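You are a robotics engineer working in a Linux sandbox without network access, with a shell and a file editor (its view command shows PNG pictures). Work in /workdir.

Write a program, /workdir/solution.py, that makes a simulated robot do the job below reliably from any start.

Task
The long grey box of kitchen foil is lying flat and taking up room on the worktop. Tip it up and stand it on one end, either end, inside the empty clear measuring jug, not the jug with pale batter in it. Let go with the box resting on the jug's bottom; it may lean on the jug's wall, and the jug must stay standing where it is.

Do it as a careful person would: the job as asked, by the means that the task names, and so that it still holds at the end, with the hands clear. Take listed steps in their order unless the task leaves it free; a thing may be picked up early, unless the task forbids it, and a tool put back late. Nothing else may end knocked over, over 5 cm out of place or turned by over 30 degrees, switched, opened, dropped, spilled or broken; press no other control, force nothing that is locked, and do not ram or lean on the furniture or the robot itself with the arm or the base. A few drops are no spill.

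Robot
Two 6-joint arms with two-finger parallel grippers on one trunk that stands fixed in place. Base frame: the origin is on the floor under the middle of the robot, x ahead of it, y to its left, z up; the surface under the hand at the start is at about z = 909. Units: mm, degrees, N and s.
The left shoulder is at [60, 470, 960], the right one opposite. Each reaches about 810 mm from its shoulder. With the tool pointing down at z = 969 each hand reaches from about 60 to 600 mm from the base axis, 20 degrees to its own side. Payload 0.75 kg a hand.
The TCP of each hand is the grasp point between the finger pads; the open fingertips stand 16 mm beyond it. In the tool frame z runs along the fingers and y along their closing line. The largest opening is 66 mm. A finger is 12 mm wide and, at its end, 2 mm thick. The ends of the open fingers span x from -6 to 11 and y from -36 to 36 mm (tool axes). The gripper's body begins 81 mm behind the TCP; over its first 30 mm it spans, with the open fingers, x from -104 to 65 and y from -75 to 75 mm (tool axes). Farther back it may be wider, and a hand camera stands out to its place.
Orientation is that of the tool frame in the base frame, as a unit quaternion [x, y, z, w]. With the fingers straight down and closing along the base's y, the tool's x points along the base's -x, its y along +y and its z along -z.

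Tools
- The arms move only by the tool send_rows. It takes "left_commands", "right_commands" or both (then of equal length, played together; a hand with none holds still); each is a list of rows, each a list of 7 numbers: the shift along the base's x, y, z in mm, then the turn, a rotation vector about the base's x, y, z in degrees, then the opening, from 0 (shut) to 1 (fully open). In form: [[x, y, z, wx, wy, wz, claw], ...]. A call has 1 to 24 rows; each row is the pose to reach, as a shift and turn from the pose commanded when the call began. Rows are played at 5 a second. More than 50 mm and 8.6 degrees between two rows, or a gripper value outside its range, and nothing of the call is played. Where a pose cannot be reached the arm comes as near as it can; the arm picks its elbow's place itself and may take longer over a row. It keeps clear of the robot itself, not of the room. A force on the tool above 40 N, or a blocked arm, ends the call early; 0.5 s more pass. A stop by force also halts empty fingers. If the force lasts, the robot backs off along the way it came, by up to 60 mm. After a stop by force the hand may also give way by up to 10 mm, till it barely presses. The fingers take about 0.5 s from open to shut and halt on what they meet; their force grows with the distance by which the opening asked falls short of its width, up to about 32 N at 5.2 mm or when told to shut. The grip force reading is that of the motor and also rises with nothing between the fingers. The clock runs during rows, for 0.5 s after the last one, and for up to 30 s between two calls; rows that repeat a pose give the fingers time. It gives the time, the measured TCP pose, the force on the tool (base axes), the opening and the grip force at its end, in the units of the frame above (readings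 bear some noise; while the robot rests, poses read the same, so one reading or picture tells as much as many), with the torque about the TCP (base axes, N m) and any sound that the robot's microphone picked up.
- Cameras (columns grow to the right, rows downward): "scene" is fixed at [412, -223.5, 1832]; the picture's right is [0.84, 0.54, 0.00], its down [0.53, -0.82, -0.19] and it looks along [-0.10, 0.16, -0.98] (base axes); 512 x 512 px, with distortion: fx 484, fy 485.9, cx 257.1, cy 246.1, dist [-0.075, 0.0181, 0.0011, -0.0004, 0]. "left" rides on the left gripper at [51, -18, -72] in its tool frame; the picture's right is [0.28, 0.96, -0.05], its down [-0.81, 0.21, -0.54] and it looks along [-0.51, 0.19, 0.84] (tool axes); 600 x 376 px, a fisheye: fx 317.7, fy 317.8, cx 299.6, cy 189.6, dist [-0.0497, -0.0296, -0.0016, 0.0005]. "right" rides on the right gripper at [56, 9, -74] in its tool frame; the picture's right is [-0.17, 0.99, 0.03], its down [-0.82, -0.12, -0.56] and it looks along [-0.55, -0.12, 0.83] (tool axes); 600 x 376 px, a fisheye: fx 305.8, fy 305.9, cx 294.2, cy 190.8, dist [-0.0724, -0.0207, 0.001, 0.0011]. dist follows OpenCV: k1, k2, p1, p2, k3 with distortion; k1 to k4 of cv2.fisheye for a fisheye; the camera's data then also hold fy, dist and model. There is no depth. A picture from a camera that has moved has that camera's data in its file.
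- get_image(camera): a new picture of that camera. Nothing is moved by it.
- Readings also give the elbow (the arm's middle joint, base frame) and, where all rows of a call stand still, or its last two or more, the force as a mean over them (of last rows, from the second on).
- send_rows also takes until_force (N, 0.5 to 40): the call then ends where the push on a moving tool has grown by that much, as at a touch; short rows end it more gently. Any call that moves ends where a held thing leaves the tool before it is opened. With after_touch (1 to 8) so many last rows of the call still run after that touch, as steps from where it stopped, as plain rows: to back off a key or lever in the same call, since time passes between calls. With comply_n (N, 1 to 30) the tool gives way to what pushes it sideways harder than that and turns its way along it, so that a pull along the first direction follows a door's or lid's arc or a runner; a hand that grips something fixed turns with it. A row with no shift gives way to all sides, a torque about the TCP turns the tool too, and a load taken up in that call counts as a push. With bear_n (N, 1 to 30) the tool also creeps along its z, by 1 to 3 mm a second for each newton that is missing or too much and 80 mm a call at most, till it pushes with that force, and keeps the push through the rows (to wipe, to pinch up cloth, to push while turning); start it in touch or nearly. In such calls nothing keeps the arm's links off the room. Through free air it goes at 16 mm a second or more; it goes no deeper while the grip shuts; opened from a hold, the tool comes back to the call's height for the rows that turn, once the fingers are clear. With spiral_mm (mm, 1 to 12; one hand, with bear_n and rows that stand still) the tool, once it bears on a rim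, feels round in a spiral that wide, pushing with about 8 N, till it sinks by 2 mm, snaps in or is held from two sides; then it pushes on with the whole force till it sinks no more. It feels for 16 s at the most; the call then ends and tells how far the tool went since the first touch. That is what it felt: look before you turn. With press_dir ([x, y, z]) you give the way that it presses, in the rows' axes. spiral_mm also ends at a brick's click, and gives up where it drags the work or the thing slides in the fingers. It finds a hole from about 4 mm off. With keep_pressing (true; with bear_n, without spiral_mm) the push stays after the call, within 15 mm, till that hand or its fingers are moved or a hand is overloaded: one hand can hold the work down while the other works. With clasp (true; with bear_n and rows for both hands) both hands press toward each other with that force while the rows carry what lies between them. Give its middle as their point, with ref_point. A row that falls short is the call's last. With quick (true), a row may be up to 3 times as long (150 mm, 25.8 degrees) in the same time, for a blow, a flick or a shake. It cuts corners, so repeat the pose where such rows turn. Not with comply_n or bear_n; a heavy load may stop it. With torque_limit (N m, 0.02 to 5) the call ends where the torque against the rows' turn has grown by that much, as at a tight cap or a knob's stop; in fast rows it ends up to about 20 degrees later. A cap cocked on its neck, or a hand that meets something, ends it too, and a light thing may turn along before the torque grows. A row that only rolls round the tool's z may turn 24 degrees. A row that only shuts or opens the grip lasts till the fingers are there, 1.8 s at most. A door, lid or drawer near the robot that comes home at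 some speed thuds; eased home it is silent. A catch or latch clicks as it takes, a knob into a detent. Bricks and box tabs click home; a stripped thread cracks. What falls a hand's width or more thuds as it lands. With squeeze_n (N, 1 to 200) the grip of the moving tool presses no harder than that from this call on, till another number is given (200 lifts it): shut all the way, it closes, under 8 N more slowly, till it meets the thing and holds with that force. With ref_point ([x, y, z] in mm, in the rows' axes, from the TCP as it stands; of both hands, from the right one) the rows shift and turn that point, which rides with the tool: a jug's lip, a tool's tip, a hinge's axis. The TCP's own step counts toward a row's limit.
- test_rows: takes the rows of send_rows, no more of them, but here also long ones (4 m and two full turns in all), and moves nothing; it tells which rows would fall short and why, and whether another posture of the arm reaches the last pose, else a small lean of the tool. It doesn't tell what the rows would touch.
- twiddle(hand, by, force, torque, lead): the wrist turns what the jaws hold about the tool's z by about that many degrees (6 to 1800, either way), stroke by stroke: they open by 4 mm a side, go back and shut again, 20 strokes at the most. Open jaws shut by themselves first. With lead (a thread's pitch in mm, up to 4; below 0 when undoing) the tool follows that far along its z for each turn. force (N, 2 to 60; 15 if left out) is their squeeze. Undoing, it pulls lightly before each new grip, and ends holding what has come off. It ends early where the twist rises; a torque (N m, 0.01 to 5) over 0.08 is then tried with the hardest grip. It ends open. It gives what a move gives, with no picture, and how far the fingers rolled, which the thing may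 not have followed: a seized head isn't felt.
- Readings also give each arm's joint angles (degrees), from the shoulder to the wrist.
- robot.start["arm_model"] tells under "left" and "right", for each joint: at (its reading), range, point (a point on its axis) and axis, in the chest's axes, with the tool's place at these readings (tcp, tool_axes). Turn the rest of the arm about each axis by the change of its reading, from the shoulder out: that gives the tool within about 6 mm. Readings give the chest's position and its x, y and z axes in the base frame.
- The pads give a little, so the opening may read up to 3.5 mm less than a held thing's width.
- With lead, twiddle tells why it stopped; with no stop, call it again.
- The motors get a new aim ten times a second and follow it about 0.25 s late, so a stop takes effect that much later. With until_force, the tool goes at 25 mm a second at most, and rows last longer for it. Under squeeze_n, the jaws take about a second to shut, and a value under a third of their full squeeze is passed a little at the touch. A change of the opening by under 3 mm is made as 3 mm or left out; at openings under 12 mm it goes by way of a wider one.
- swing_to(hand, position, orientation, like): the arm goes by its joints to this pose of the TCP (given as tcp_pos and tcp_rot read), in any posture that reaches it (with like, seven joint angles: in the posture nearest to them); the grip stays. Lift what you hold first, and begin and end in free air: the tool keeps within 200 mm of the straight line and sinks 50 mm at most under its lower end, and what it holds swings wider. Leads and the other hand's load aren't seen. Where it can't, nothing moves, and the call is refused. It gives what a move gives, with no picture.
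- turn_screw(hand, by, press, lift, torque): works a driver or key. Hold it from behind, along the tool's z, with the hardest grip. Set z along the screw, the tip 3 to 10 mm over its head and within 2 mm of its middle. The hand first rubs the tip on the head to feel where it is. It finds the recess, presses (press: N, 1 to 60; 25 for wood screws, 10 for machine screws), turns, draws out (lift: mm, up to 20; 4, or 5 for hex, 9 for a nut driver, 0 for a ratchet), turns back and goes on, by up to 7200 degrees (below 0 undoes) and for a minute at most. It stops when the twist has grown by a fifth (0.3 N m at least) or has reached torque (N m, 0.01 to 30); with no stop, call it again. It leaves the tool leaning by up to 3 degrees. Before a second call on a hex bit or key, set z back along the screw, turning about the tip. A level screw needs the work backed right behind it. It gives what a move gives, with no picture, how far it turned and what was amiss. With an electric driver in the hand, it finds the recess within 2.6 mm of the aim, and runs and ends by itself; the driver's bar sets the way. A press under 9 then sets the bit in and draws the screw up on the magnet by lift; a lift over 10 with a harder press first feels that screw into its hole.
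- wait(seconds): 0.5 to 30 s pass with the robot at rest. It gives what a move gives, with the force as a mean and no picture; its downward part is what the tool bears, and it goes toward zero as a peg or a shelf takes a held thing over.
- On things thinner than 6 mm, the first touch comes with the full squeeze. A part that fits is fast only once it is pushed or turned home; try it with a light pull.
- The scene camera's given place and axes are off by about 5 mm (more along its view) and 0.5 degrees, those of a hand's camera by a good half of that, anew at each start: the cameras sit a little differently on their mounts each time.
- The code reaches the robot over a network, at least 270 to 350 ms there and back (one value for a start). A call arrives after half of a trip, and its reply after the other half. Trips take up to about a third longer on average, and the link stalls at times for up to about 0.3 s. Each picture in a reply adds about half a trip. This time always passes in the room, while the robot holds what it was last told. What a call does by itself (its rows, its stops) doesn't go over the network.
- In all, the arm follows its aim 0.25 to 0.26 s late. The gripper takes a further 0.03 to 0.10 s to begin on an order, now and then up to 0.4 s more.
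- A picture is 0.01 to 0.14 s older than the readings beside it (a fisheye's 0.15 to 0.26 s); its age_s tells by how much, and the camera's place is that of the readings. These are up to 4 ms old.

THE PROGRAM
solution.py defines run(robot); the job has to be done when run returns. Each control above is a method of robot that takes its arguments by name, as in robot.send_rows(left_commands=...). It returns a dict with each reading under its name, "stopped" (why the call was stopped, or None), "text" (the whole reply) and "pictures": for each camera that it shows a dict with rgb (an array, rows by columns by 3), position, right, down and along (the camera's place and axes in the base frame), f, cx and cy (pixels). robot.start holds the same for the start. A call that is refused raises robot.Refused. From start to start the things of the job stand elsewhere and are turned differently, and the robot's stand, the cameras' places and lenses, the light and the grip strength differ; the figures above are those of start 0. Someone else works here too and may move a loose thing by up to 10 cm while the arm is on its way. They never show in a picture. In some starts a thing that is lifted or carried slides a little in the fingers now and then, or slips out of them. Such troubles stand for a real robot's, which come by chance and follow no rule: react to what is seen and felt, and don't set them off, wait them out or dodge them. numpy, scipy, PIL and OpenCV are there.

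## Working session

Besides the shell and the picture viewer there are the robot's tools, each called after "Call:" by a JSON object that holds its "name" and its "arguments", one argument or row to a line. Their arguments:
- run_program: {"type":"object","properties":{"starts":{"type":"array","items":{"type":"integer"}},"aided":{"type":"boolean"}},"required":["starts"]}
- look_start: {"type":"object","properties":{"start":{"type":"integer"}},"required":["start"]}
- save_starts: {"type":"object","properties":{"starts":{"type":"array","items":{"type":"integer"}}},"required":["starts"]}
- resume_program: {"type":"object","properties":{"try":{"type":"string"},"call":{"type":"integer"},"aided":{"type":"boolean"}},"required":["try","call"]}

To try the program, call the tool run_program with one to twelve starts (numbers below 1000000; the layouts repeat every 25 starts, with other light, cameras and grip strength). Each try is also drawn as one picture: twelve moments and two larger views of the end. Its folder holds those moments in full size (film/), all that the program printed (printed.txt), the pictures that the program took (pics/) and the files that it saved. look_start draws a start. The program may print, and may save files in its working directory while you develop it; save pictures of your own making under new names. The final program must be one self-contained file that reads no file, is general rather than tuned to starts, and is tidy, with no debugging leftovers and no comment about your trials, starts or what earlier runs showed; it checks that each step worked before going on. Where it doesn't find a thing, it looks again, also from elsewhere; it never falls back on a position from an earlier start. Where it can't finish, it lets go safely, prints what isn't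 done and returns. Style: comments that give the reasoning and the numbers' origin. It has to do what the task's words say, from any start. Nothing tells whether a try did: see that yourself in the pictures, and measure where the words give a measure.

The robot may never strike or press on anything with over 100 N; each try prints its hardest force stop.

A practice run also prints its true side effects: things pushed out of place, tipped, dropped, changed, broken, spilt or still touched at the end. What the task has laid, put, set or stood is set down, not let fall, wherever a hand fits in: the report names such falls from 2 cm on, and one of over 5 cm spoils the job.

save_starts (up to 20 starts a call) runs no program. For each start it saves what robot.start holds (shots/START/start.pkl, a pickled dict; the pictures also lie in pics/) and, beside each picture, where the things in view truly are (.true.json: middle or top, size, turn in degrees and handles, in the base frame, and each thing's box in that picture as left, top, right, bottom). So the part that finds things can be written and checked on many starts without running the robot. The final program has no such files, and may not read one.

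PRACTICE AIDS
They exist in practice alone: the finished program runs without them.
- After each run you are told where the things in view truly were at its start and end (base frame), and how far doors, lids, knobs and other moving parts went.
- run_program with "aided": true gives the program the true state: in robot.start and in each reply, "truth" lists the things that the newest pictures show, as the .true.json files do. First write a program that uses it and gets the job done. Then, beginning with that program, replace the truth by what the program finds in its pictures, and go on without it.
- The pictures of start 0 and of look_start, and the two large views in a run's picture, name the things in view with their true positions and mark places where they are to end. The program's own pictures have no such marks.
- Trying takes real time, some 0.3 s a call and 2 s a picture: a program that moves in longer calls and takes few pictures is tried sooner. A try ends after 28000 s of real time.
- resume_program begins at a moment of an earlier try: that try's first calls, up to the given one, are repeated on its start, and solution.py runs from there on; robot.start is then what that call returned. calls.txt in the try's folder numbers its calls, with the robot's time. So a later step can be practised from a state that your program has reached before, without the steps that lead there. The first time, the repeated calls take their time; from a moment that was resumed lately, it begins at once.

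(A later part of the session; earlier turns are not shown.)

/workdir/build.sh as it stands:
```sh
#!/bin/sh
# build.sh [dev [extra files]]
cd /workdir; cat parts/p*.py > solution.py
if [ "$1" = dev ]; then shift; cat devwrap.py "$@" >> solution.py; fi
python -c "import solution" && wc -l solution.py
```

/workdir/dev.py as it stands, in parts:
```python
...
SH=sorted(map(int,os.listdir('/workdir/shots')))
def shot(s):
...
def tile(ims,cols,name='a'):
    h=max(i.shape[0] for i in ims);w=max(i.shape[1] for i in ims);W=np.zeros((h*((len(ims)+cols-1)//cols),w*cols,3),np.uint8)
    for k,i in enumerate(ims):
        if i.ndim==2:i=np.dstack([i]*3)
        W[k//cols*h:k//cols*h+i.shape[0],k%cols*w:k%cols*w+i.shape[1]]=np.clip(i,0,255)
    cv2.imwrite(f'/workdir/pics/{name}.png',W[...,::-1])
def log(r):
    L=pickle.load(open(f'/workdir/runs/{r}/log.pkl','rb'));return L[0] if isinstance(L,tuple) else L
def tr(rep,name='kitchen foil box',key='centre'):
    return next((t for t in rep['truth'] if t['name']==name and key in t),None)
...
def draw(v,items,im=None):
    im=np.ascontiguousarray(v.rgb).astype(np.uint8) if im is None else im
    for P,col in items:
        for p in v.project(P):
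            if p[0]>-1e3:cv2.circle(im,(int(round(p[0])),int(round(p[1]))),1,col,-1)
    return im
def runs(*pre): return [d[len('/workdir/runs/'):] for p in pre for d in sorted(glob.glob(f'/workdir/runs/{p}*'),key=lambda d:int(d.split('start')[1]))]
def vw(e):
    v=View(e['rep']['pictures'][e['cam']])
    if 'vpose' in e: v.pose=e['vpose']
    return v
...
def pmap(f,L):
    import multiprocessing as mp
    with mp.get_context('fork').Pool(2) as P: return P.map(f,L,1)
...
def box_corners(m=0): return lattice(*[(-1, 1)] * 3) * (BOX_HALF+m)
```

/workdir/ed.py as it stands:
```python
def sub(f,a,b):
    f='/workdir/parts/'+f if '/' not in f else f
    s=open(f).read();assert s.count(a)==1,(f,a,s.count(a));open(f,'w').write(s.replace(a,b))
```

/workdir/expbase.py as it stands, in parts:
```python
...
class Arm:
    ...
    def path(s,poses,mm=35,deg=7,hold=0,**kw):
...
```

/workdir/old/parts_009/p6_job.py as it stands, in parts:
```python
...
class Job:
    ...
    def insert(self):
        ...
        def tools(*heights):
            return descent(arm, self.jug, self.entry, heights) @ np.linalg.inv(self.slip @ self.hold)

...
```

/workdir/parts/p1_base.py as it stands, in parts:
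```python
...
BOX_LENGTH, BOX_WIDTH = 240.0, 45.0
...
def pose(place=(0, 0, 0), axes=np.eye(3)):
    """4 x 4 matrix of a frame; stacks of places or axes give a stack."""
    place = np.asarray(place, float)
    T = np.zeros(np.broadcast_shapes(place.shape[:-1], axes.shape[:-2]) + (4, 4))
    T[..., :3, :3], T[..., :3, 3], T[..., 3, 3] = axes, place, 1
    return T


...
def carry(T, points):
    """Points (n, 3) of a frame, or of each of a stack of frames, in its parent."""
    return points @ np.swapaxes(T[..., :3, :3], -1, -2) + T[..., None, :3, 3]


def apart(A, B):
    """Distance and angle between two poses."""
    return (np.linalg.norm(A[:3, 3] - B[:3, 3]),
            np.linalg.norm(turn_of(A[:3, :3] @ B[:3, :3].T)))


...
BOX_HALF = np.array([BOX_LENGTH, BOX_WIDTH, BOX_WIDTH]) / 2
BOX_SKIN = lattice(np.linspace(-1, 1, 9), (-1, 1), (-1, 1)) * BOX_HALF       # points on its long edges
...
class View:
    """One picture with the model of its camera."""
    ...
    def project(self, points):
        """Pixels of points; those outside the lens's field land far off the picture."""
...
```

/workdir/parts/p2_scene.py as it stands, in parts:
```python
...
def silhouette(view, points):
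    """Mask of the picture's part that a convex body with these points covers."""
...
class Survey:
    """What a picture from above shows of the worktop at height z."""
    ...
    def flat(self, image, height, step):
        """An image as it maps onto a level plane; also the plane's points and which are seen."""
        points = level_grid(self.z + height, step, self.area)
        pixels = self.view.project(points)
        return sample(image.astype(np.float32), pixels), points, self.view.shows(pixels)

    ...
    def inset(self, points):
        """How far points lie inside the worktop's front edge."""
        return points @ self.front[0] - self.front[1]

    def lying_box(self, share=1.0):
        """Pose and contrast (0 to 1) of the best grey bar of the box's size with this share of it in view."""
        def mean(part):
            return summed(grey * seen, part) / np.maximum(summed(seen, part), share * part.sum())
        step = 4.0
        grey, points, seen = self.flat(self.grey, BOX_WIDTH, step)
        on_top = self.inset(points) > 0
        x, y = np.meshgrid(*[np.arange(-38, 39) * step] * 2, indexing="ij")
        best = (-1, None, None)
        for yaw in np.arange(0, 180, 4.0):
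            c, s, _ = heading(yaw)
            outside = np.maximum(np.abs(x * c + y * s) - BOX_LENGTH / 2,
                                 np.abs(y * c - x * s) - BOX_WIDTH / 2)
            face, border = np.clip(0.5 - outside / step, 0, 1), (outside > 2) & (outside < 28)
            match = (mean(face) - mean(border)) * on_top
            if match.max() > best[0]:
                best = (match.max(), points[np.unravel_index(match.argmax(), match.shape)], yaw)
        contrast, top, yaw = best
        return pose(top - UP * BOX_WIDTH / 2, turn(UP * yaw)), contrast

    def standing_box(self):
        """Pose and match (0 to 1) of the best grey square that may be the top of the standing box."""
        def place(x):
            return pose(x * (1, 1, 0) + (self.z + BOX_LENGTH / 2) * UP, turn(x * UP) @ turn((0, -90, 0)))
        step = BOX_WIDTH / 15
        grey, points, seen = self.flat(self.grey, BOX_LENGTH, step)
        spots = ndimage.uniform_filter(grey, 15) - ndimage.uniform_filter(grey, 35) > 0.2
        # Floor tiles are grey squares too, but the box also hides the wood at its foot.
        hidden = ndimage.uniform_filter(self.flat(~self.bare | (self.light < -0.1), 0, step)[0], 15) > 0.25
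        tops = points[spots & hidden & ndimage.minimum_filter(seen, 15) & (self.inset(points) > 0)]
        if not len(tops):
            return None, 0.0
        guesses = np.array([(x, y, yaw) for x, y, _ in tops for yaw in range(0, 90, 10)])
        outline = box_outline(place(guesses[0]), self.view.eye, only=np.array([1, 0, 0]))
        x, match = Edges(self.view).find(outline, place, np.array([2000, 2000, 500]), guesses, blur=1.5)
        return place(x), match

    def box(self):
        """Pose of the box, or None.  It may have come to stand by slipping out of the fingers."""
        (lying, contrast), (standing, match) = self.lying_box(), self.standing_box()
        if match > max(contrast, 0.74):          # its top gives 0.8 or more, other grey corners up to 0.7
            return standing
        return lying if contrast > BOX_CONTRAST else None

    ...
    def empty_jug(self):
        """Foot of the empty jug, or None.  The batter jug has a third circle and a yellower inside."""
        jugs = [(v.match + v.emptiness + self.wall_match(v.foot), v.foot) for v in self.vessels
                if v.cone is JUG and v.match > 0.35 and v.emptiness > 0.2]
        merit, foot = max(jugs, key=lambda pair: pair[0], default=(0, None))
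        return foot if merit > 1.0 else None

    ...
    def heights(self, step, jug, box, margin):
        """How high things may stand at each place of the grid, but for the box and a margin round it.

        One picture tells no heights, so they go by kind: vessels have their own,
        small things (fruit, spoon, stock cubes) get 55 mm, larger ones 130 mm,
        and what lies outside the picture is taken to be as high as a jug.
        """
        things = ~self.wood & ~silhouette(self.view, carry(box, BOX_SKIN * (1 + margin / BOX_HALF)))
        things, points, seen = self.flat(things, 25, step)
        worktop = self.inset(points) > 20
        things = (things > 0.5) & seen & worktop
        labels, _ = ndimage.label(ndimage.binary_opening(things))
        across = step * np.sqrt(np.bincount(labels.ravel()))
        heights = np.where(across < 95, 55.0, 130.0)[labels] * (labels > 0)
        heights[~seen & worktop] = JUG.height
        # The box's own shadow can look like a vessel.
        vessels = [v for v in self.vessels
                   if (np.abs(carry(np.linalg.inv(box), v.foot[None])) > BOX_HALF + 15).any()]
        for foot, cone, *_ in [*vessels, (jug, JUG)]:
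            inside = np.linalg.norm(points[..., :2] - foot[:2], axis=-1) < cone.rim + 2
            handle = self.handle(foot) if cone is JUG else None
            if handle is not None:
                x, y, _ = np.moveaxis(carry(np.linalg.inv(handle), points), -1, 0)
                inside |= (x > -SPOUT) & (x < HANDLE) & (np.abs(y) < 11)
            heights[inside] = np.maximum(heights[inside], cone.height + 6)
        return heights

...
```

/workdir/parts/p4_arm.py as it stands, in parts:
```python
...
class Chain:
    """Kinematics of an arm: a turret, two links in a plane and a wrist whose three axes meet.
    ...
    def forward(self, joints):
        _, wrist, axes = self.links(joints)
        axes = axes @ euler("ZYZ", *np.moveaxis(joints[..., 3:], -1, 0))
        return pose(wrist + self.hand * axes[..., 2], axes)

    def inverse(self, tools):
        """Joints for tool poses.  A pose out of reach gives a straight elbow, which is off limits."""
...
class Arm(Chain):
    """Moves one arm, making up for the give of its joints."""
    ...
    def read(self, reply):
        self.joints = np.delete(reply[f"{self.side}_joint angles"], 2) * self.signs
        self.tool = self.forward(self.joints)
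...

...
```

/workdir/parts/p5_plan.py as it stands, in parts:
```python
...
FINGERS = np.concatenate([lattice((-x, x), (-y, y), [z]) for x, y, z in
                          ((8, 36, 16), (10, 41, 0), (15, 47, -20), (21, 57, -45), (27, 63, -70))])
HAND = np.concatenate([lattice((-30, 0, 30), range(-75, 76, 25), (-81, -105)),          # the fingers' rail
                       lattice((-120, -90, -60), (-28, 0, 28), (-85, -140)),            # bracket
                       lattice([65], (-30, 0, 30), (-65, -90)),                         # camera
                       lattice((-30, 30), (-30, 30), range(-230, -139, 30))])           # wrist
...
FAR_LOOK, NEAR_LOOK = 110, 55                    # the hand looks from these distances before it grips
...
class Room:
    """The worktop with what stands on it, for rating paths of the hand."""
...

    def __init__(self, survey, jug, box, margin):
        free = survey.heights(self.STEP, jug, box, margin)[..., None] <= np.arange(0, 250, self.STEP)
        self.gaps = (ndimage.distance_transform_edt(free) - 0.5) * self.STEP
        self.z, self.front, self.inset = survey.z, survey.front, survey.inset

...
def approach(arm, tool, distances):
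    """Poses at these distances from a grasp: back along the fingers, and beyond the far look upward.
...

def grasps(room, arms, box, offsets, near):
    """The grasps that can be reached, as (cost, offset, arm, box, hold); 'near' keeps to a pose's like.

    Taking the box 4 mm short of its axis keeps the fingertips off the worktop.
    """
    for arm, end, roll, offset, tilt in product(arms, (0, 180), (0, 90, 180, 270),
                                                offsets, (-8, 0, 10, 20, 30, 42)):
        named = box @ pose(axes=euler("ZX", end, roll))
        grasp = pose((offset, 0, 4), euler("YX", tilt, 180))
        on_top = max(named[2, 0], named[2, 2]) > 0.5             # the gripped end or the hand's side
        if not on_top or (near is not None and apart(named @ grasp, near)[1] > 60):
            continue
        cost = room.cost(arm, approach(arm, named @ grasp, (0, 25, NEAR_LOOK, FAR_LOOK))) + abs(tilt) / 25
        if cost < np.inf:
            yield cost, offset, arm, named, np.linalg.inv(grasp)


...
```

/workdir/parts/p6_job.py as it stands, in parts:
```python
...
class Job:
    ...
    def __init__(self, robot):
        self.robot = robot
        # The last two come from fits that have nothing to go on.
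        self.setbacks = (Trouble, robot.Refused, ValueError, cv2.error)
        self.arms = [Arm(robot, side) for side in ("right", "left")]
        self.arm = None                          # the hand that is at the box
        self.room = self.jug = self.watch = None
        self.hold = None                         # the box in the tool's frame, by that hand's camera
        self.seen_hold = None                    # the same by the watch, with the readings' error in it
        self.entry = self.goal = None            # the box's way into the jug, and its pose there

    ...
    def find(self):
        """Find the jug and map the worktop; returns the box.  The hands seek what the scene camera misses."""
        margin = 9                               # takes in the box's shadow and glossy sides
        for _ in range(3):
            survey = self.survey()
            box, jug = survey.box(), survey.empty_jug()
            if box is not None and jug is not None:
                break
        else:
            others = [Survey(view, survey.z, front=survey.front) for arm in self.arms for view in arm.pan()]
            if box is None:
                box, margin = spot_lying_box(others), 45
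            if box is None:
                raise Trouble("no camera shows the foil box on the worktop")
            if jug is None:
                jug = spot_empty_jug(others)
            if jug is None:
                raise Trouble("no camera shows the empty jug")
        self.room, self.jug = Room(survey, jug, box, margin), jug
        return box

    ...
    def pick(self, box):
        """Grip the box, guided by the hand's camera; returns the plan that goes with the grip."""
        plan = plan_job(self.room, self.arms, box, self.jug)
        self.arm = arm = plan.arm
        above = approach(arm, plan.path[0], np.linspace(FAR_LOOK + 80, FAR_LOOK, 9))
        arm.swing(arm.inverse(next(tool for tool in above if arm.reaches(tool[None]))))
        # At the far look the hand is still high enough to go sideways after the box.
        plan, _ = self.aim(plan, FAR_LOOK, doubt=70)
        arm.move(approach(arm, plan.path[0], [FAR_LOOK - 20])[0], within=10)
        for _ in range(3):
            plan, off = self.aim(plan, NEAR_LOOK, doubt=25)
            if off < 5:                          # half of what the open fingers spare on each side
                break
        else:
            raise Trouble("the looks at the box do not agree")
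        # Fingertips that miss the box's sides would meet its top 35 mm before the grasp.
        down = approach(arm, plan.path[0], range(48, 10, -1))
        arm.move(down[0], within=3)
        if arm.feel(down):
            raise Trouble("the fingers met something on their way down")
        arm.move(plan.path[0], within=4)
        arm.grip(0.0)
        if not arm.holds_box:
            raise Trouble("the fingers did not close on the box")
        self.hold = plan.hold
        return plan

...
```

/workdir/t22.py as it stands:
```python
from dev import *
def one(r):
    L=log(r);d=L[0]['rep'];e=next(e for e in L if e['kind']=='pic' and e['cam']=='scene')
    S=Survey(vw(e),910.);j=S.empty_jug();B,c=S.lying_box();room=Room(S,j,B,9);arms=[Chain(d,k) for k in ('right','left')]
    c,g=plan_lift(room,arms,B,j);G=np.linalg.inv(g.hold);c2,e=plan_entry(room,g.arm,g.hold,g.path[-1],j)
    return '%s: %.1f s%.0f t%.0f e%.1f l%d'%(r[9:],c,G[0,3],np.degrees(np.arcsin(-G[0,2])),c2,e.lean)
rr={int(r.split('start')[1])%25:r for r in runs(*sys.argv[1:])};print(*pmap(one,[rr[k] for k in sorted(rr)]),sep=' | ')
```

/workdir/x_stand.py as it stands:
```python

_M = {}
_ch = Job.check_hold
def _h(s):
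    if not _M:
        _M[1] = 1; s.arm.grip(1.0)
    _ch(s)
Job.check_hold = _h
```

View /workdir/pics/a.png

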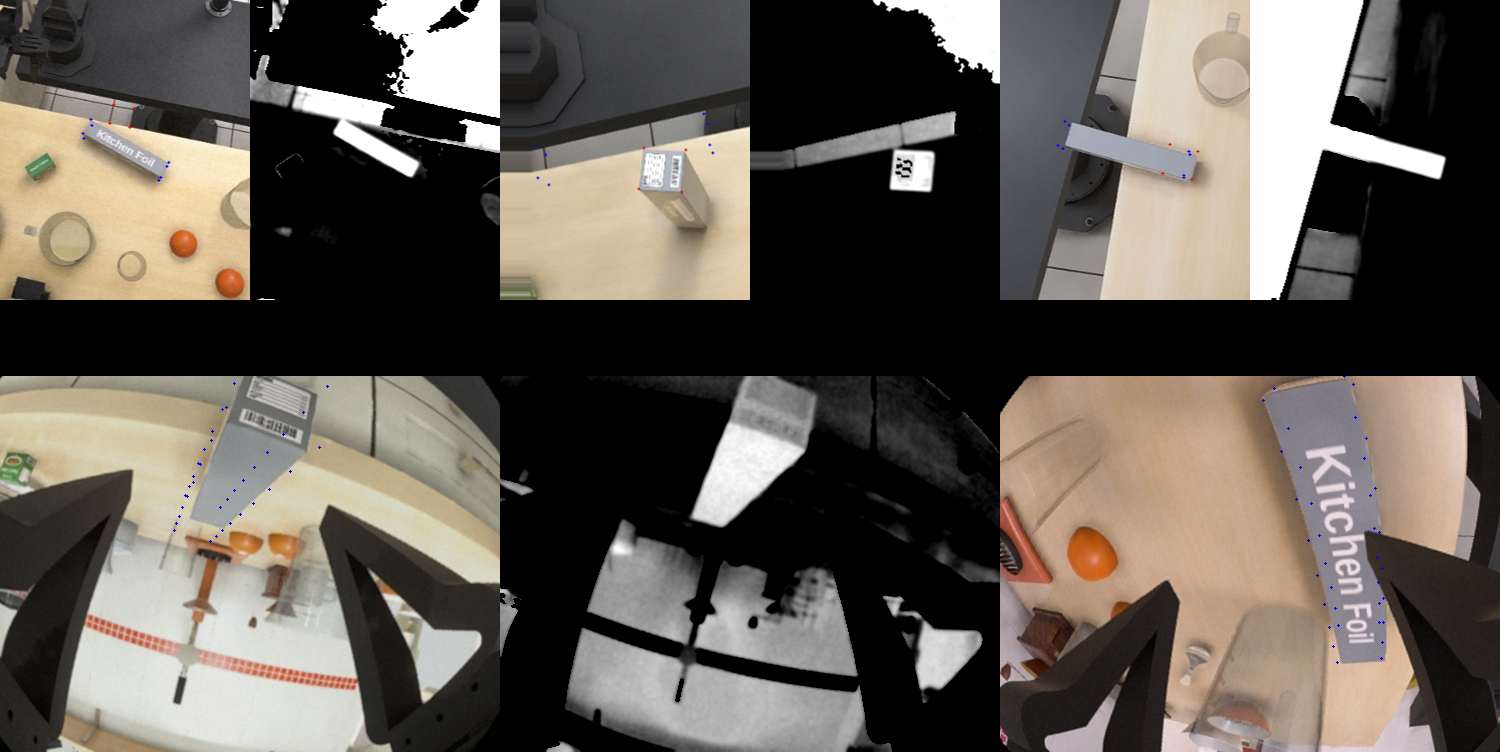

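```bash
cd /workdir && grep -v "err \[" runs/017_start13/printed.txt | grep -A14 "slipped out" | cut -c1-170;  grep -v "err \[" runs/017_start54/printed.txt | grep -B3 -A4 "slipped out" | cut -c1-170; python - <<'EOF'
from dev import *
L=log('017_start13');c=Chain(L[0]['rep'],'right');print(c.low,c.high)
EOF
```

```text
Setback: the box has slipped out of the fingers
  send_rows r n3 t50.4 [371.3, -246.8, 1137.0] [  8.5 -17.7 125.7  88.4  61.2  73.9] F [13.1, 3.3, 0.9] w 65.9  
  send_rows r n9 t53.1 [328.6, -365.4, 1219.9] [-21.7 -26.1 116.3  80.   93.   88.2] F [3.0, 1.9, -8.6] w 65.9  
  swing_to r n0 t55.8 [330.0, -469.9, 1159.3] [  0.  -28.8 100.9   0.   85.2   0.5] F [1.4, -1.4, -7.8] w 65.9  
  pic 26 scene ([369.0, -235.0, 1023.0], -17.0, 90, [903.0, 1143.0])
PLAN right [ 379.3 -239.5 1030. ] jug [448.  46. 910.] t 0.9 end 73 s 40 tilt 0 costs 0.0 4.8 0.0 FETCH
  swing_to r n0 t61.2 [271.6, -207.6, 1148.2] [ 86.1  -1.  117.6 -89.5 104.9 -54.7] F [1.0, 1.9, 5.0] w 65.9  
  send_rows r n5 t63.0 [268.6, -205.9, 1070.3] [ 86.9   4.6 123.2 -81.8 100.4 -51.2] F [0.3, 3.2, 7.0] w 65.9  
  pic 28 right ([362.0, -79.0, 925.0], 96.0, 0, [903.0, 948.0])
fit_upright_box None match 0.27 t 0.7
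Setback: the box is no longer where it was
  send_rows r n3 t65.8 [268.6, -205.9, 1070.2] [ 86.9   4.6 123.2 -81.8 100.4 -51.2] F [-0.1, 2.7, 6.8] w 65.9  
  send_rows r n9 t68.4 [145.5, -168.9, 1129.3] [106.5   7.5 106.  -75.4 120.  -62.6] F [5.7, -14.1, -3.3] w 65.9  
  swing_to r n0 t71.6 [330.2, -469.5, 1159.3] [  0.2 -28.5 100.7  -0.2  85.7  -0.2] F [1.4, 1.8, -8.0] w 65.9  
  pic 31 scene ([362.0, -79.0, 925.0], 96.0, 0, [903.0, 948.0])
  pic 17 right ([460.0, -142.0, 937.0], 95.0, 0, [914.0, 959.0])
  send_rows r n19 t32.1 [458.8, -15.6, 1131.4] [ 66.5  30.9  69.  -92.9  68.2 -79.7] F [10.9, 23.6, -0.6] w 43.9  
  send_rows r n3 t33.8 [458.5, -17.3, 1136.4] [ 66.5  30.4  69.4 -93.5  68.2 -79.7] F [9.0, 21.3, 1.4] w 65.9  
Setback: the box has slipped out of the fingers
  send_rows r n3 t35.2 [458.4, -17.3, 1136.4] [ 66.5  30.4  69.4 -93.5  68.2 -79.7] F [9.3, 22.3, 1.3] w 65.9  
  send_rows r n9 t37.8 [328.4, -15.6, 1198.8] [ 81.5  21.3  71.9 -89.8  82.7 -86.7] F [1.7, -1.3, -8.3] w 65.9  
  swing_to r n0 t40.5 [332.5, -469.4, 1166.4] [  0.3 -28.9  99.9  -0.3  84.8  -0.1] F [9.9, 0.8, 8.8] w 65.9  
  pic 20 scene ([308.0, -28.0, 936.0], -2.0, 180, [914.0, 959.0])
[-172. -101.   30. -172.   12. -172.] [172.  67. 175. 172. 123. 172.]
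```

```bash
cd /workdir && cat > /tmp/a.py <<'EOF'
import sys; sys.path.insert(0,'/workdir')
from dev import *
ims=[]
for r,k in (('016_start50',0),('016_start53',1),('017_start13',2),('017_start54',1)):
    e=[e for e in log(r) if e['kind']=='pic' and e['cam']=='scene'][k];S=Survey(vw(e),910.);B=S.box();j=S.empty_jug()
    H=S.heights(2.,j,B,9);rgb=S.flat(S.view.rgb,25,2.)[0];im=(rgb*.6+np.dstack([H*0,H*0,(H>0)*100+H*.3])).clip(0,255).astype(np.uint8)
    print(r,[(v.foot[:2].astype(int),int(v.cone.rim),round(float(v.match),2)) for v in S.vessels])
    ims.append(im[40:300,120:480])
tile(ims,4)
EOF
python /tmp/a.py
```

```text
016_start50 [(array([420,  52]), 60, 0.71), (array([ 586, -364]), 60, 0.49), (array([ 548, -220]), 34, 0.33), (array([ 438, -420]), 34, 0.21)]
016_start53 [(array([422,  38]), 60, 0.86), (array([ 600, -368]), 60, 0.71), (array([ 648, -198]), 34, 0.69), (array([540, 216]), 60, 0.44), (array([ 472, -488]), 60, 0.22)]
017_start13 [(array([ 580, -206]), 34, 0.83), (array([448,  46]), 60, 0.79), (array([ 610, -372]), 60, 0.5), (array([ 416, -248]), 34, 0.28)]
017_start54 [(array([434, 146]), 60, 0.78), (array([ 644, -256]), 60, 0.77), (array([640, -62]), 34, 0.75), (array([420, -44]), 34, 0.38), (array([544, 340]), 60, 0.34)]
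```

View /workdir/pics/a.png

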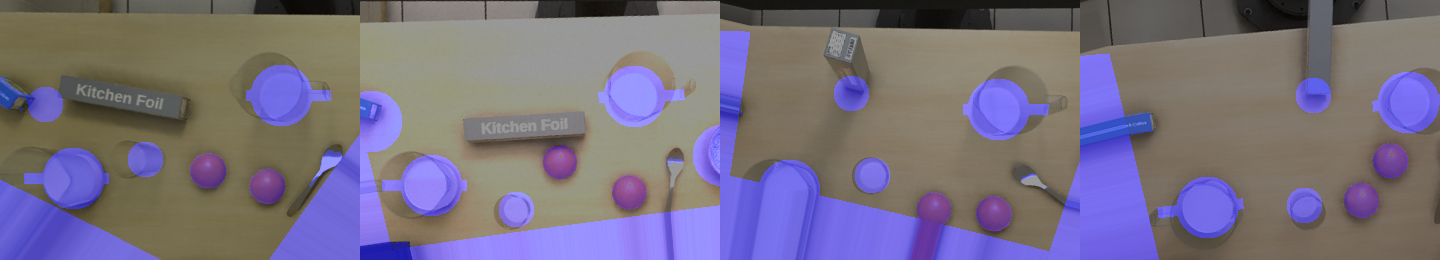

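```bash
cd /workdir && python - <<'EOF'
from ed import sub
sub('p2_scene.py','''        grey, points, seen = self.flat(self.grey, BOX_LENGTH, step)
        spots = ndimage.uniform_filter(grey, 15) - ndimage.uniform_filter(grey, 35) > 0.2
        # Floor tiles are grey squares too, but the box also hides the wood at its foot.
        hidden = ndimage.uniform_filter(self.flat(~self.bare | (self.light < -0.1), 0, step)[0], 15) > 0.25
        tops = points[spots & hidden & ndimage.minimum_filter(seen, 15) & (self.inset(points) > 0)]
''','''        grey, points, seen = self.flat(self.grey, BOX_LENGTH, step)
        spots = ndimage.uniform_filter(grey, 15) - ndimage.uniform_filter(grey, 35) > 0.2
        # Floor tiles are grey squares too, but they have wood on one side at most.
        spots &= ndimage.uniform_filter(self.flat(self.wood, BOX_LENGTH, step)[0], 35) > 0.4
        tops = points[spots & ndimage.minimum_filter(seen, 15) & (self.inset(points) > 0)]
''')
sub('p2_scene.py','''        # The box's own shadow can look like a vessel.
''','''        # The box's shadow can look like a vessel, but no real one stands that close.
''')
sub('p2_scene.py','> BOX_HALF + 15).any()]','> BOX_HALF + 22).any()]')
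sub('p5_plan.py','''        cost = room.cost(arm, approach(arm, named @ grasp, (0, 25, NEAR_LOOK, FAR_LOOK))) + abs(tilt) / 25
        if cost < np.inf:
            yield cost, offset, arm, named, np.linalg.inv(grasp)
''','''        tools = approach(arm, named @ grasp, (0, 25, NEAR_LOOK, FAR_LOOK))
        cost = room.cost(arm, tools) + abs(tilt) / 25
        if cost < np.inf and not sweeps(arm, tools[-1], box):
            misses = sum(np.all(np.less(apart(tools[0], miss), 35)) for miss in room.misses)
            yield cost + 2 * misses, offset, arm, named, np.linalg.inv(grasp)
''')
sub('p5_plan.py','''def grasps(room''','''def sweeps(arm, tool, box):
    """Whether the hand comes within 25 mm of the box on its swing from rest to this pose."""
    swing = np.linalg.inv(box) @ arm.forward(np.linspace(Arm.REST, arm.inverse(tool), 30))
    return (np.abs(carry(swing, np.concatenate([HAND, FINGERS]))) < BOX_HALF + 25).all(axis=-1).any()


def grasps(room''')
sub('p5_plan.py','''    def __init__(self, survey, jug, box, margin):
''','''    def __init__(self, survey, jug, box, margin, misses=()):
        self.misses = misses                     # grasps that came to nothing: their like is rated lower
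''')
sub('p6_job.py','Room(survey, jug, box, margin), jug','Room(survey, jug, box, margin, tuple(self.misses)), jug')
sub('p6_job.py','''        self.room = self.jug = self.watch = None
''','''        self.room = self.jug = self.watch = None
        self.misses = []                         # tool poses of the grasps that got no hold of the box
''')
sub('p6_job.py','''        self.arm = arm = plan.arm
''','''        self.arm = arm = plan.arm
        self.misses.append(plan.path[0])
''')
sub('p6_job.py','''        self.hold = plan.hold
''','''        self.hold, self.misses = plan.hold, []
''')
EOF
cat > t24.py <<'EOF'
from dev import *
def one(r):
    L=log(r);es=[e for e in L if e['kind']=='pic' and e['cam']=='scene'];o=[];seen=set()
    for e in es:
        T=tr(e['rep'])
        if T is None or T['foot_top_z'][0]>921 or tuple(T['centre']) in seen or 3<T['tilt']%90<87: continue
        seen.add(tuple(T['centre']));S=Survey(vw(e),910.);o.append((T['centre'][2]>1000,round(float(S.lying_box()[1]),2),round(float(S.standing_box()[1]),2),r[:3]+'_'+r[9:],0))
    if 'Done' in open(f'runs/{r}/printed.txt').read():
        J=Survey(vw(es[0]),910.).empty_jug()
        f=sorted(glob.glob(f'runs/{r}/film/*'))[-1];p=dict(e['rep']['pictures']['scene']);p['rgb']=cv2.resize(cv2.imread(f)[:,120:520,::-1],(512,512),interpolation=cv2.INTER_CUBIC)
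        S=Survey(View(p),910.);a,c=S.lying_box();o.append((True,round(float(c),2),round(float(S.standing_box()[1]),2),r[:3]+'_'+r[9:]+'end',int(np.linalg.norm(a[:2,3]-J[:2]))))
    return o
R=sum(pmap(one,runs(*sys.argv[1:])),[]);A=[x[1:] for x in R if not x[0]];B=[x[1:] for x in R if x[0]]
print(len(A),'lying: low c',sorted(A)[:5],'\n high m',sorted(A,key=lambda x:-x[1])[:5]);print(len(B),'standing: high c',sorted(B)[::-1][:5],'\n low m',sorted(B,key=lambda x:x[1])[:6])
EOF
python t24.py 008 009 012 013 014 015 016 017
```

```text
110 lying: low c [(0.75, 0.6, '017_54', 0), (0.81, 0.49, '017_37', 0), (0.84, 0.58, '008_3', 0), (0.84, 0.61, '016_53', 0), (0.85, 0.57, '016_53', 0)] 
 high m [(0.95, 0.73, '008_4', 0), (0.95, 0.73, '013_4', 0), (0.88, 0.7, '009_26', 0), (0.96, 0.7, '013_4', 0), (0.96, 0.7, '016_55', 0)]
53 standing: high c [(0.8, 0.96, '016_51end', 615), (0.62, 0.97, '012_38end', 353), (0.61, 0.98, '016_50end', 237), (0.6, 0.95, '012_28end', 372), (0.59, 0.92, '012_32end', 306)] 
 low m [(0.55, 0.79, '016_39end', 637), (0.51, 0.8, '016_42end', 646), (0.52, 0.82, '015_16', 0), (0.38, 0.86, '009_17', 0), (0.58, 0.88, '013_18end', 593), (0.29, 0.89, '013_9end', 295)]
```

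```bash
cd /workdir && cat > t25.py <<'EOF'
from dev import *
def one(r):
    v=View(shot(r)[0]['pictures']['scene']) if isinstance(r,int) else vw(next(e for e in log(r) if e['kind']=='pic' and e['cam']=='scene'))
    S=Survey(v,910.);a,c=S.lying_box();S.grey*=~silhouette(v,carry(a,box_corners(8)));b,c2=S.lying_box()
    return round(float(c2),2),round(float(c),2),r,b[:2,3],cv2.getRectSubPix(draw(v,[(carry(b,BOX_SKIN[1::2]),(255,0,0))]),(200,200),tuple(map(float,np.clip(v.project(b[:3,3]),100,411))))
rr={int(r.split('start')[1]):r for r in runs('008','009','012','016')};rr={**{s:s for s in SH},**rr}
R=sorted(pmap(one,list(rr.values())),key=lambda x:-x[0])[:7];print([x[:4] for x in R]);tile([x[4] for x in R],7)
EOF
python t25.py
```

```text
[(0.8, 0.94, '016_start51', array([ 854., -510.])), (0.65, 0.95, '009_start14', array([ 270., -302.])), (0.64, 0.96, '008_start0', array([422., 538.])), (0.61, 0.95, '012_start38', array([ 266., -258.])), (0.61, 0.96, '016_start50', array([ 250., -114.])), (0.61, 0.93, 67, array([ 294., -358.])), (0.6, 0.92, '012_start28', array([ 274., -310.]))]
```

View /workdir/pics/a.png

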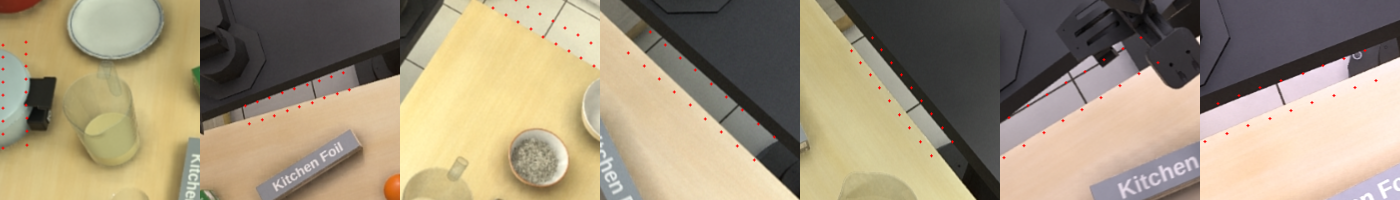

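```bash
cd /workdir && python - <<'EOF'
from ed import sub
sub('p2_scene.py','''        on_top = self.inset(points) > 0
''','''        # The floor before the worktop and the appliances at its back, out of reach, are grey too.
        on_top = (self.inset(points) > 20) & (self.inset(points) < 400)
''')
EOF
python t25.py; python t22.py 012 016 | cut -c1-900; python t12.py 10 012 016 | tail -1
./build.sh dev x_stand.py
```

```text
[(0.64, 0.96, '008_start0', array([422., 538.])), (0.57, 0.96, '012_start31', array([726., 494.])), (0.57, 0.93, 61, array([478., 566.])), (0.56, 0.94, '008_start10', array([526., 574.])), (0.56, 0.92, 63, array([558., 522.])), (0.55, 0.95, '008_start2', array([646., 478.])), (0.55, 0.92, 69, array([ 690., -638.]))]
50: 5.5 s70 t10 e0.1 l6 | 51: 1.0 s70 t-0 e0.2 l0 | 52: 2.2 s70 t20 e0.2 l6 | 53: 1.0 s70 t-0 e0.3 l0 | 54: 1.4 s70 t-0 e0.7 l12 | 55: 2.0 s70 t-0 e1.1 l18 | 31: 1.3 s70 t-0 e0.4 l6 | 32: 1.2 s70 t-0 e0.3 l12 | 33: 2.4 s70 t10 e0.4 l12 | 35: 1.1 s70 t-0 e0.4 l6 | 36: 1.4 s70 t-0 e0.3 l6 | 37: 1.8 s70 t-0 e0.9 l12 | 38: 1.1 s70 t-0 e0.2 l6 | 39: 1.1 s70 t10 e0.0 l0 | 40: 1.1 s70 t-0 e0.4 l12 | 41: 1.2 s70 t10 e0.1 l6 | 42: 0.8 s70 t-0 e0.1 l0 | 43: 2.1 s70 t-0 e1.3 l18 | 44: 1.2 s70 t-0 e0.5 l6
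none 0.0 fetch 0.13157894736842105
1437 solution.py
```

Call:
{"name": "run_program", "arguments": {
  "starts": [54,13,37,79,58,68],
  "aided": true
}}

```text
start 54: the program ran to its end; ended at 126 s after 77 calls; force stops 0; side effects: none; picture: runs/018_start54/film.png
truly, at the start (base frame, mm): kitchen foil box middle [460.0, -142.0, 936.0], turned 95.0 degrees; measuring jug top [444.0, 149.0, 918.0], turned 95.0 degrees; measuring jug middle [443.0, 164.0, 986.0], turned 95.0 degrees; orange half middle [563.0, 120.0, 931.0], turned 89.0 degrees; dessert spoon middle [603.0, 229.0, 920.0], turned 81.0 degrees; stock cubes box middle [489.0, -393.0, 939.0], turned 99.0 degrees; rice bowl middle [549.0, 378.0, 939.0], turned 50.0 degrees; tumbler middle [651.0, -57.0, 967.0], turned 50.0 degrees; orange half middle [643.0, 61.0, 931.0], turned 97.0 degrees; batter jug middle [654.0, -263.0, 986.0], turned -85.0 degrees
truly, at the end (base frame, mm): kitchen foil box middle [443.0, 150.0, 1038.0], turned 36.0 degrees; measuring jug top [444.0, 149.0, 918.0], turned 95.0 degrees; stock cubes box middle [489.0, -393.0, 939.0], turned 99.0 degrees; rice bowl middle [549.0, 378.0, 939.0], turned 50.0 degrees; cereal bowl middle [617.0, 557.0, 946.0], turned 95.0 degrees; measuring jug middle [443.0, 164.0, 986.0], turned 95.0 degrees; empty drink can middle [293.0, -799.0, 975.0], turned 135.0 degrees; empty drink can middle [203.0, -808.0, 975.0], turned 95.0 degrees; dessert spoon middle [603.0, 229.0, 920.0], turned 81.0 degrees; batter jug middle [654.0, -263.0, 986.0], turned -85.0 degrees; preparation unit top drawer middle [472.0, 382.0, 766.0], slid to 0.0 (shut 0.0, open 420.0)
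truly, parts that move: preparation unit top drawer slides from 0 (shut) to 420 (open) mm: 0 at the start, 0 to 0 on the way, 0 at the end; waffle iron switch slides from 0 (shut) to 2 (open) mm: -0 at the start, -0 to -0 on the way, -0 at the end; waffle iron lid turns from 0 (shut) to 102 (open) degrees: -0 at the start, -0 to -0 on the way, -0 at the end; bowl cupboard left door turns from 0 (shut) to 100 (open) degrees: 0 at the start, 0 to 0 on the way, 0 at the end

start 13: the program ran to its end; ended at 169 s after 99 calls; force stops 0; side effects: none; picture: runs/018_start13/film.png
truly, at the start (base frame, mm): kitchen foil box middle [437.0, -262.0, 925.0], turned 71.0 degrees; measuring jug top [438.0, 52.0, 907.0], turned 89.0 degrees; measuring jug middle [439.0, 67.0, 975.0], turned 89.0 degrees; tumbler middle [569.0, -201.0, 951.0], turned 68.0 degrees; batter jug middle [598.0, -382.0, 975.0], turned -91.0 degrees; stock cubes box middle [430.0, -507.0, 928.0], turned 101.0 degrees; dessert spoon middle [604.0, 162.0, 909.0], turned 146.0 degrees; orange half middle [640.0, -77.0, 920.0], turned 122.0 degrees; orange half middle [649.0, 46.0, 920.0], turned 123.0 degrees; rice bowl middle [551.0, 293.0, 928.0], turned 42.0 degrees
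truly, at the end (base frame, mm): kitchen foil box middle [434.0, 55.0, 1027.0], turned -106.0 degrees; stock cubes box middle [430.0, -507.0, 928.0], turned 101.0 degrees; batter jug middle [598.0, -382.0, 975.0], turned -91.0 degrees; rice bowl middle [551.0, 293.0, 928.0], turned 42.0 degrees; cereal bowl middle [658.0, 437.0, 934.0], turned 89.0 degrees; tumbler middle [569.0, -201.0, 951.0], turned 68.0 degrees; side plate middle [622.0, -653.0, 915.0], turned 89.0 degrees
truly, parts that move: waffle iron switch slides from 0 (shut) to 2 (open) mm: -0 at the start, -0 to -0 on the way, -0 at the end; waffle iron lid turns from 0 (shut) to 102 (open) degrees: -0 at the start, -0 to -0 on the way, -0 at the end; citrus press lever turns from 0 (shut) to 75 (open) degrees: 74.9 at the start, 74.9 to 74.9 on the way, 74.9 at the end; preparation unit top drawer slides from 0 (shut) to 420 (open) mm: 0 at the start, 0 to 0 on the way, 0 at the end

start 37: the program ran to its end; ended at 108 s after 67 calls; force stops 0; side effects: none; picture: runs/018_start37/film.png
truly, at the start (base frame, mm): kitchen foil box middle [467.0, -183.0, 937.0], turned 73.0 degrees; measuring jug top [476.0, 125.0, 918.0], turned 90.0 degrees; empty drink can middle [242.0, -807.0, 970.0], turned 130.0 degrees; empty drink can middle [152.0, -807.0, 970.0], turned 90.0 degrees; measuring jug middle [476.0, 139.0, 987.0], turned 90.0 degrees; bread bin lid middle [263.0, -1021.0, 1031.0], turned to -0.0 degrees (shut 0.0, open 78.0); strawberry middle [638.0, -774.0, 935.0], turned 62.0 degrees; dessert spoon middle [602.0, 242.0, 920.0], turned 97.0 degrees; orange half middle [593.0, -5.0, 932.0], turned 92.0 degrees; strawberry middle [665.0, -806.0, 935.0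], turned 179.0 degrees; saucer middle [662.0, -784.0, 926.0], turned 90.0 degrees; stock cubes box middle [480.0, -414.0, 939.0], turned 137.0 degrees; strawberry middle [679.0, -770.0, 935.0], turned -61.0 degrees; bread bin middle [264.0, -1088.0, 1008.0], turned -180.0 degrees; slice of bread middle [552.0, -1035.0, 921.0]; orange half middle [664.0, 126.0, 932.0], turned 42.0 degrees
truly, at the end (base frame, mm): kitchen foil box middle [475.0, 126.0, 1038.0], turned -105.0 degrees; measuring jug top [476.0, 125.0, 918.0], turned 90.0 degrees; stock cubes box middle [480.0, -414.0, 939.0], turned 137.0 degrees; rice bowl middle [605.0, 378.0, 939.0], turned 116.0 degrees; empty drink can middle [242.0, -807.0, 970.0], turned 130.0 degrees; batter jug middle [649.0, -304.0, 987.0], turned -90.0 degrees; measuring jug middle [476.0, 139.0, 987.0], turned 90.0 degrees; dessert spoon middle [602.0, 242.0, 920.0], turned 97.0 degrees; cereal bowl middle [683.0, 516.0, 946.0], turned 90.0 degrees; empty drink can middle [152.0, -807.0, 970.0], turned 90.0 degrees; side plate middle [680.0, -574.0, 926.0], turned 90.0 degrees
truly, parts that move: bread bin lid turns from 0 (shut) to 78 (open) degrees: -0 at the start, -0 to -0 on the way, -0 at the end; waffle iron switch slides from 0 (shut) to 2 (open) mm: -0 at the start, -0 to -0 on the way, -0 at the end; preparation unit top drawer slides from 0 (shut) to 420 (open) mm: 0 at the start, 0 to 0 on the way, 0 at the end

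start 79: the program ran to its end; ended at 336 s after 151 calls; force stops 0; side effects: none; picture: runs/018_start79/film.png
truly, at the start (base frame, mm): kitchen foil box middle [460.0, -142.0, 936.0], turned 95.0 degrees; measuring jug top [444.0, 149.0, 918.0], turned 95.0 degrees; measuring jug middle [443.0, 164.0, 986.0], turned 95.0 degrees; orange half middle [563.0, 120.0, 931.0], turned 89.0 degrees; dessert spoon middle [603.0, 229.0, 920.0], turned 81.0 degrees; stock cubes box middle [489.0, -393.0, 939.0], turned 99.0 degrees; orange half middle [643.0, 61.0, 931.0], turned 97.0 degrees; tumbler middle [651.0, -57.0, 967.0], turned 50.0 degrees; rice bowl middle [549.0, 378.0, 939.0], turned 50.0 degrees; batter jug middle [654.0, -263.0, 986.0], turned -85.0 degrees
truly, at the end (base frame, mm): kitchen foil box middle [448.0, 147.0, 1038.0], turned 170.0 degrees; measuring jug top [444.0, 149.0, 918.0], turned 95.0 degrees; stock cubes box middle [489.0, -393.0, 939.0], turned 99.0 degrees; rice bowl middle [549.0, 378.0, 939.0], turned 50.0 degrees; cereal bowl middle [617.0, 557.0, 946.0], turned 95.0 degrees; empty drink can middle [293.0, -799.0, 975.0], turned 135.0 degrees; measuring jug middle [443.0, 164.0, 986.0], turned 95.0 degrees; empty drink can middle [203.0, -808.0, 975.0], turned 95.0 degrees; dessert spoon middle [603.0, 229.0, 920.0], turned 81.0 degrees; batter jug middle [654.0, -263.0, 986.0], turned -85.0 degrees; preparation unit top drawer middle [472.0, 382.0, 766.0], slid to 0.0 (shut 0.0, open 420.0)
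truly, parts that move: preparation unit top drawer slides from 0 (shut) to 420 (open) mm: 0 at the start, 0 to 0 on the way, 0 at the end; waffle iron switch slides from 0 (shut) to 2 (open) mm: -0 at the start, -0 to -0 on the way, -0 at the end; waffle iron lid turns from 0 (shut) to 102 (open) degrees: -0 at the start, -0 to -0 on the way, -0 at the end; bowl cupboard left door turns from 0 (shut) to 100 (open) degrees: 0 at the start, 0 to 0 on the way, 0 at the end

start 58: the program ran to its end; ended at 149 s after 87 calls; force stops 0; side effects: none; picture: runs/018_start58/film.png
truly, at the start (base frame, mm): kitchen foil box middle [483.0, -174.0, 926.0], turned 106.0 degrees; measuring jug top [453.0, 131.0, 907.0], turned 94.0 degrees; measuring jug middle [452.0, 146.0, 976.0], turned 94.0 degrees; tumbler middle [588.0, -122.0, 952.0], turned 130.0 degrees; stock cubes box middle [492.0, -422.0, 928.0], turned 94.0 degrees; dessert spoon middle [592.0, 231.0, 909.0], turned 69.0 degrees; batter jug middle [651.0, -286.0, 976.0], turned -86.0 degrees; orange half middle [632.0, 131.0, 921.0], turned 63.0 degrees; orange half middle [659.0, 46.0, 921.0], turned 66.0 degrees; rice bowl middle [583.0, 348.0, 929.0], turned 122.0 degrees
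truly, at the end (base frame, mm): kitchen foil box middle [444.0, 143.0, 1027.0], turned -101.0 degrees; measuring jug top [453.0, 131.0, 907.0], turned 94.0 degrees; stock cubes box middle [492.0, -422.0, 928.0], turned 94.0 degrees; rice bowl middle [583.0, 348.0, 929.0], turned 122.0 degrees; cereal bowl middle [637.0, 534.0, 935.0], turned 94.0 degrees; empty drink can middle [275.0, -812.0, 965.0], turned 134.0 degrees; measuring jug middle [452.0, 146.0, 976.0], turned 94.0 degrees; batter jug middle [651.0, -286.0, 976.0], turned -86.0 degrees; dessert spoon middle [592.0, 231.0, 909.0], turned 69.0 degrees; empty drink can middle [185.0, -818.0, 965.0], turned 94.0 degrees
truly, parts that move: waffle iron switch slides from 0 (shut) to 2 (open) mm: -0 at the start, -0 to -0 on the way, -0 at the end; bowl cupboard left door turns from 0 (shut) to 100 (open) degrees: 0 at the start, 0 to 0 on the way, 0 at the end; preparation unit top drawer slides from 0 (shut) to 420 (open) mm: 0 at the start, 0 to 0 on the way, 0 at the end

start 68: the program ran to its end; ended at 146 s after 90 calls; force stops 0; side effects: none; picture: runs/018_start68/film.png
truly, at the start (base frame, mm): kitchen foil box middle [518.0, -224.0, 934.0], turned 85.0 degrees; measuring jug top [542.0, 87.0, 915.0], turned 86.0 degrees; empty drink can middle [232.0, -822.0, 968.0], turned 126.0 degrees; empty drink can middle [143.0, -815.0, 968.0], turned 86.0 degrees; measuring jug middle [543.0, 102.0, 984.0], turned 86.0 degrees; bread bin lid middle [236.0, -1041.0, 1020.0], turned to -0.0 degrees (shut 0.0, open 78.0); strawberry middle [629.0, -822.0, 933.0], turned 57.0 degrees; orange half middle [622.0, -36.0, 929.0], turned 119.0 degrees; stock cubes box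 middle [501.0, -452.0, 936.0], turned 122.0 degrees; bread bin middle [231.0, -1103.0, 998.0], turned 176.0 degrees; strawberry middle [654.0, -856.0, 933.0], turned 174.0 degrees; saucer middle [653.0, -834.0, 923.0], turned 86.0 degrees; orange half middle [666.0, 61.0, 929.0], turned 63.0 degrees; strawberry middle [671.0, -822.0, 933.0], turned -66.0 degrees; slice of bread middle [523.0, -1075.0, 918.0]
truly, at the end (base frame, mm): kitchen foil box middle [537.0, 90.0, 1036.0], turned 158.0 degrees; measuring jug top [542.0, 87.0, 915.0], turned 86.0 degrees; stock cubes box middle [501.0, -452.0, 936.0], turned 122.0 degrees; batter jug middle [679.0, -354.0, 984.0], turned -94.0 degrees; empty drink can middle [232.0, -822.0, 968.0], turned 126.0 degrees; empty drink can middle [143.0, -815.0, 968.0], turned 86.0 degrees
truly, parts that move: bread bin lid turns from 0 (shut) to 78 (open) degrees: -0 at the start, -0 to -0 on the way, -0 at the end; waffle iron lid turns from 0 (shut) to 102 (open) degrees: -0 at the start, -0 to -0 on the way, -0 at the end; waffle iron switch slides from 0 (shut) to 2 (open) mm: -0 at the start, -0 to -0 on the way, -0 at the end; preparation unit top drawer slides from 0 (shut) to 420 (open) mm: 0 at the start, 0 to 0 on the way, 0 at the end
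```

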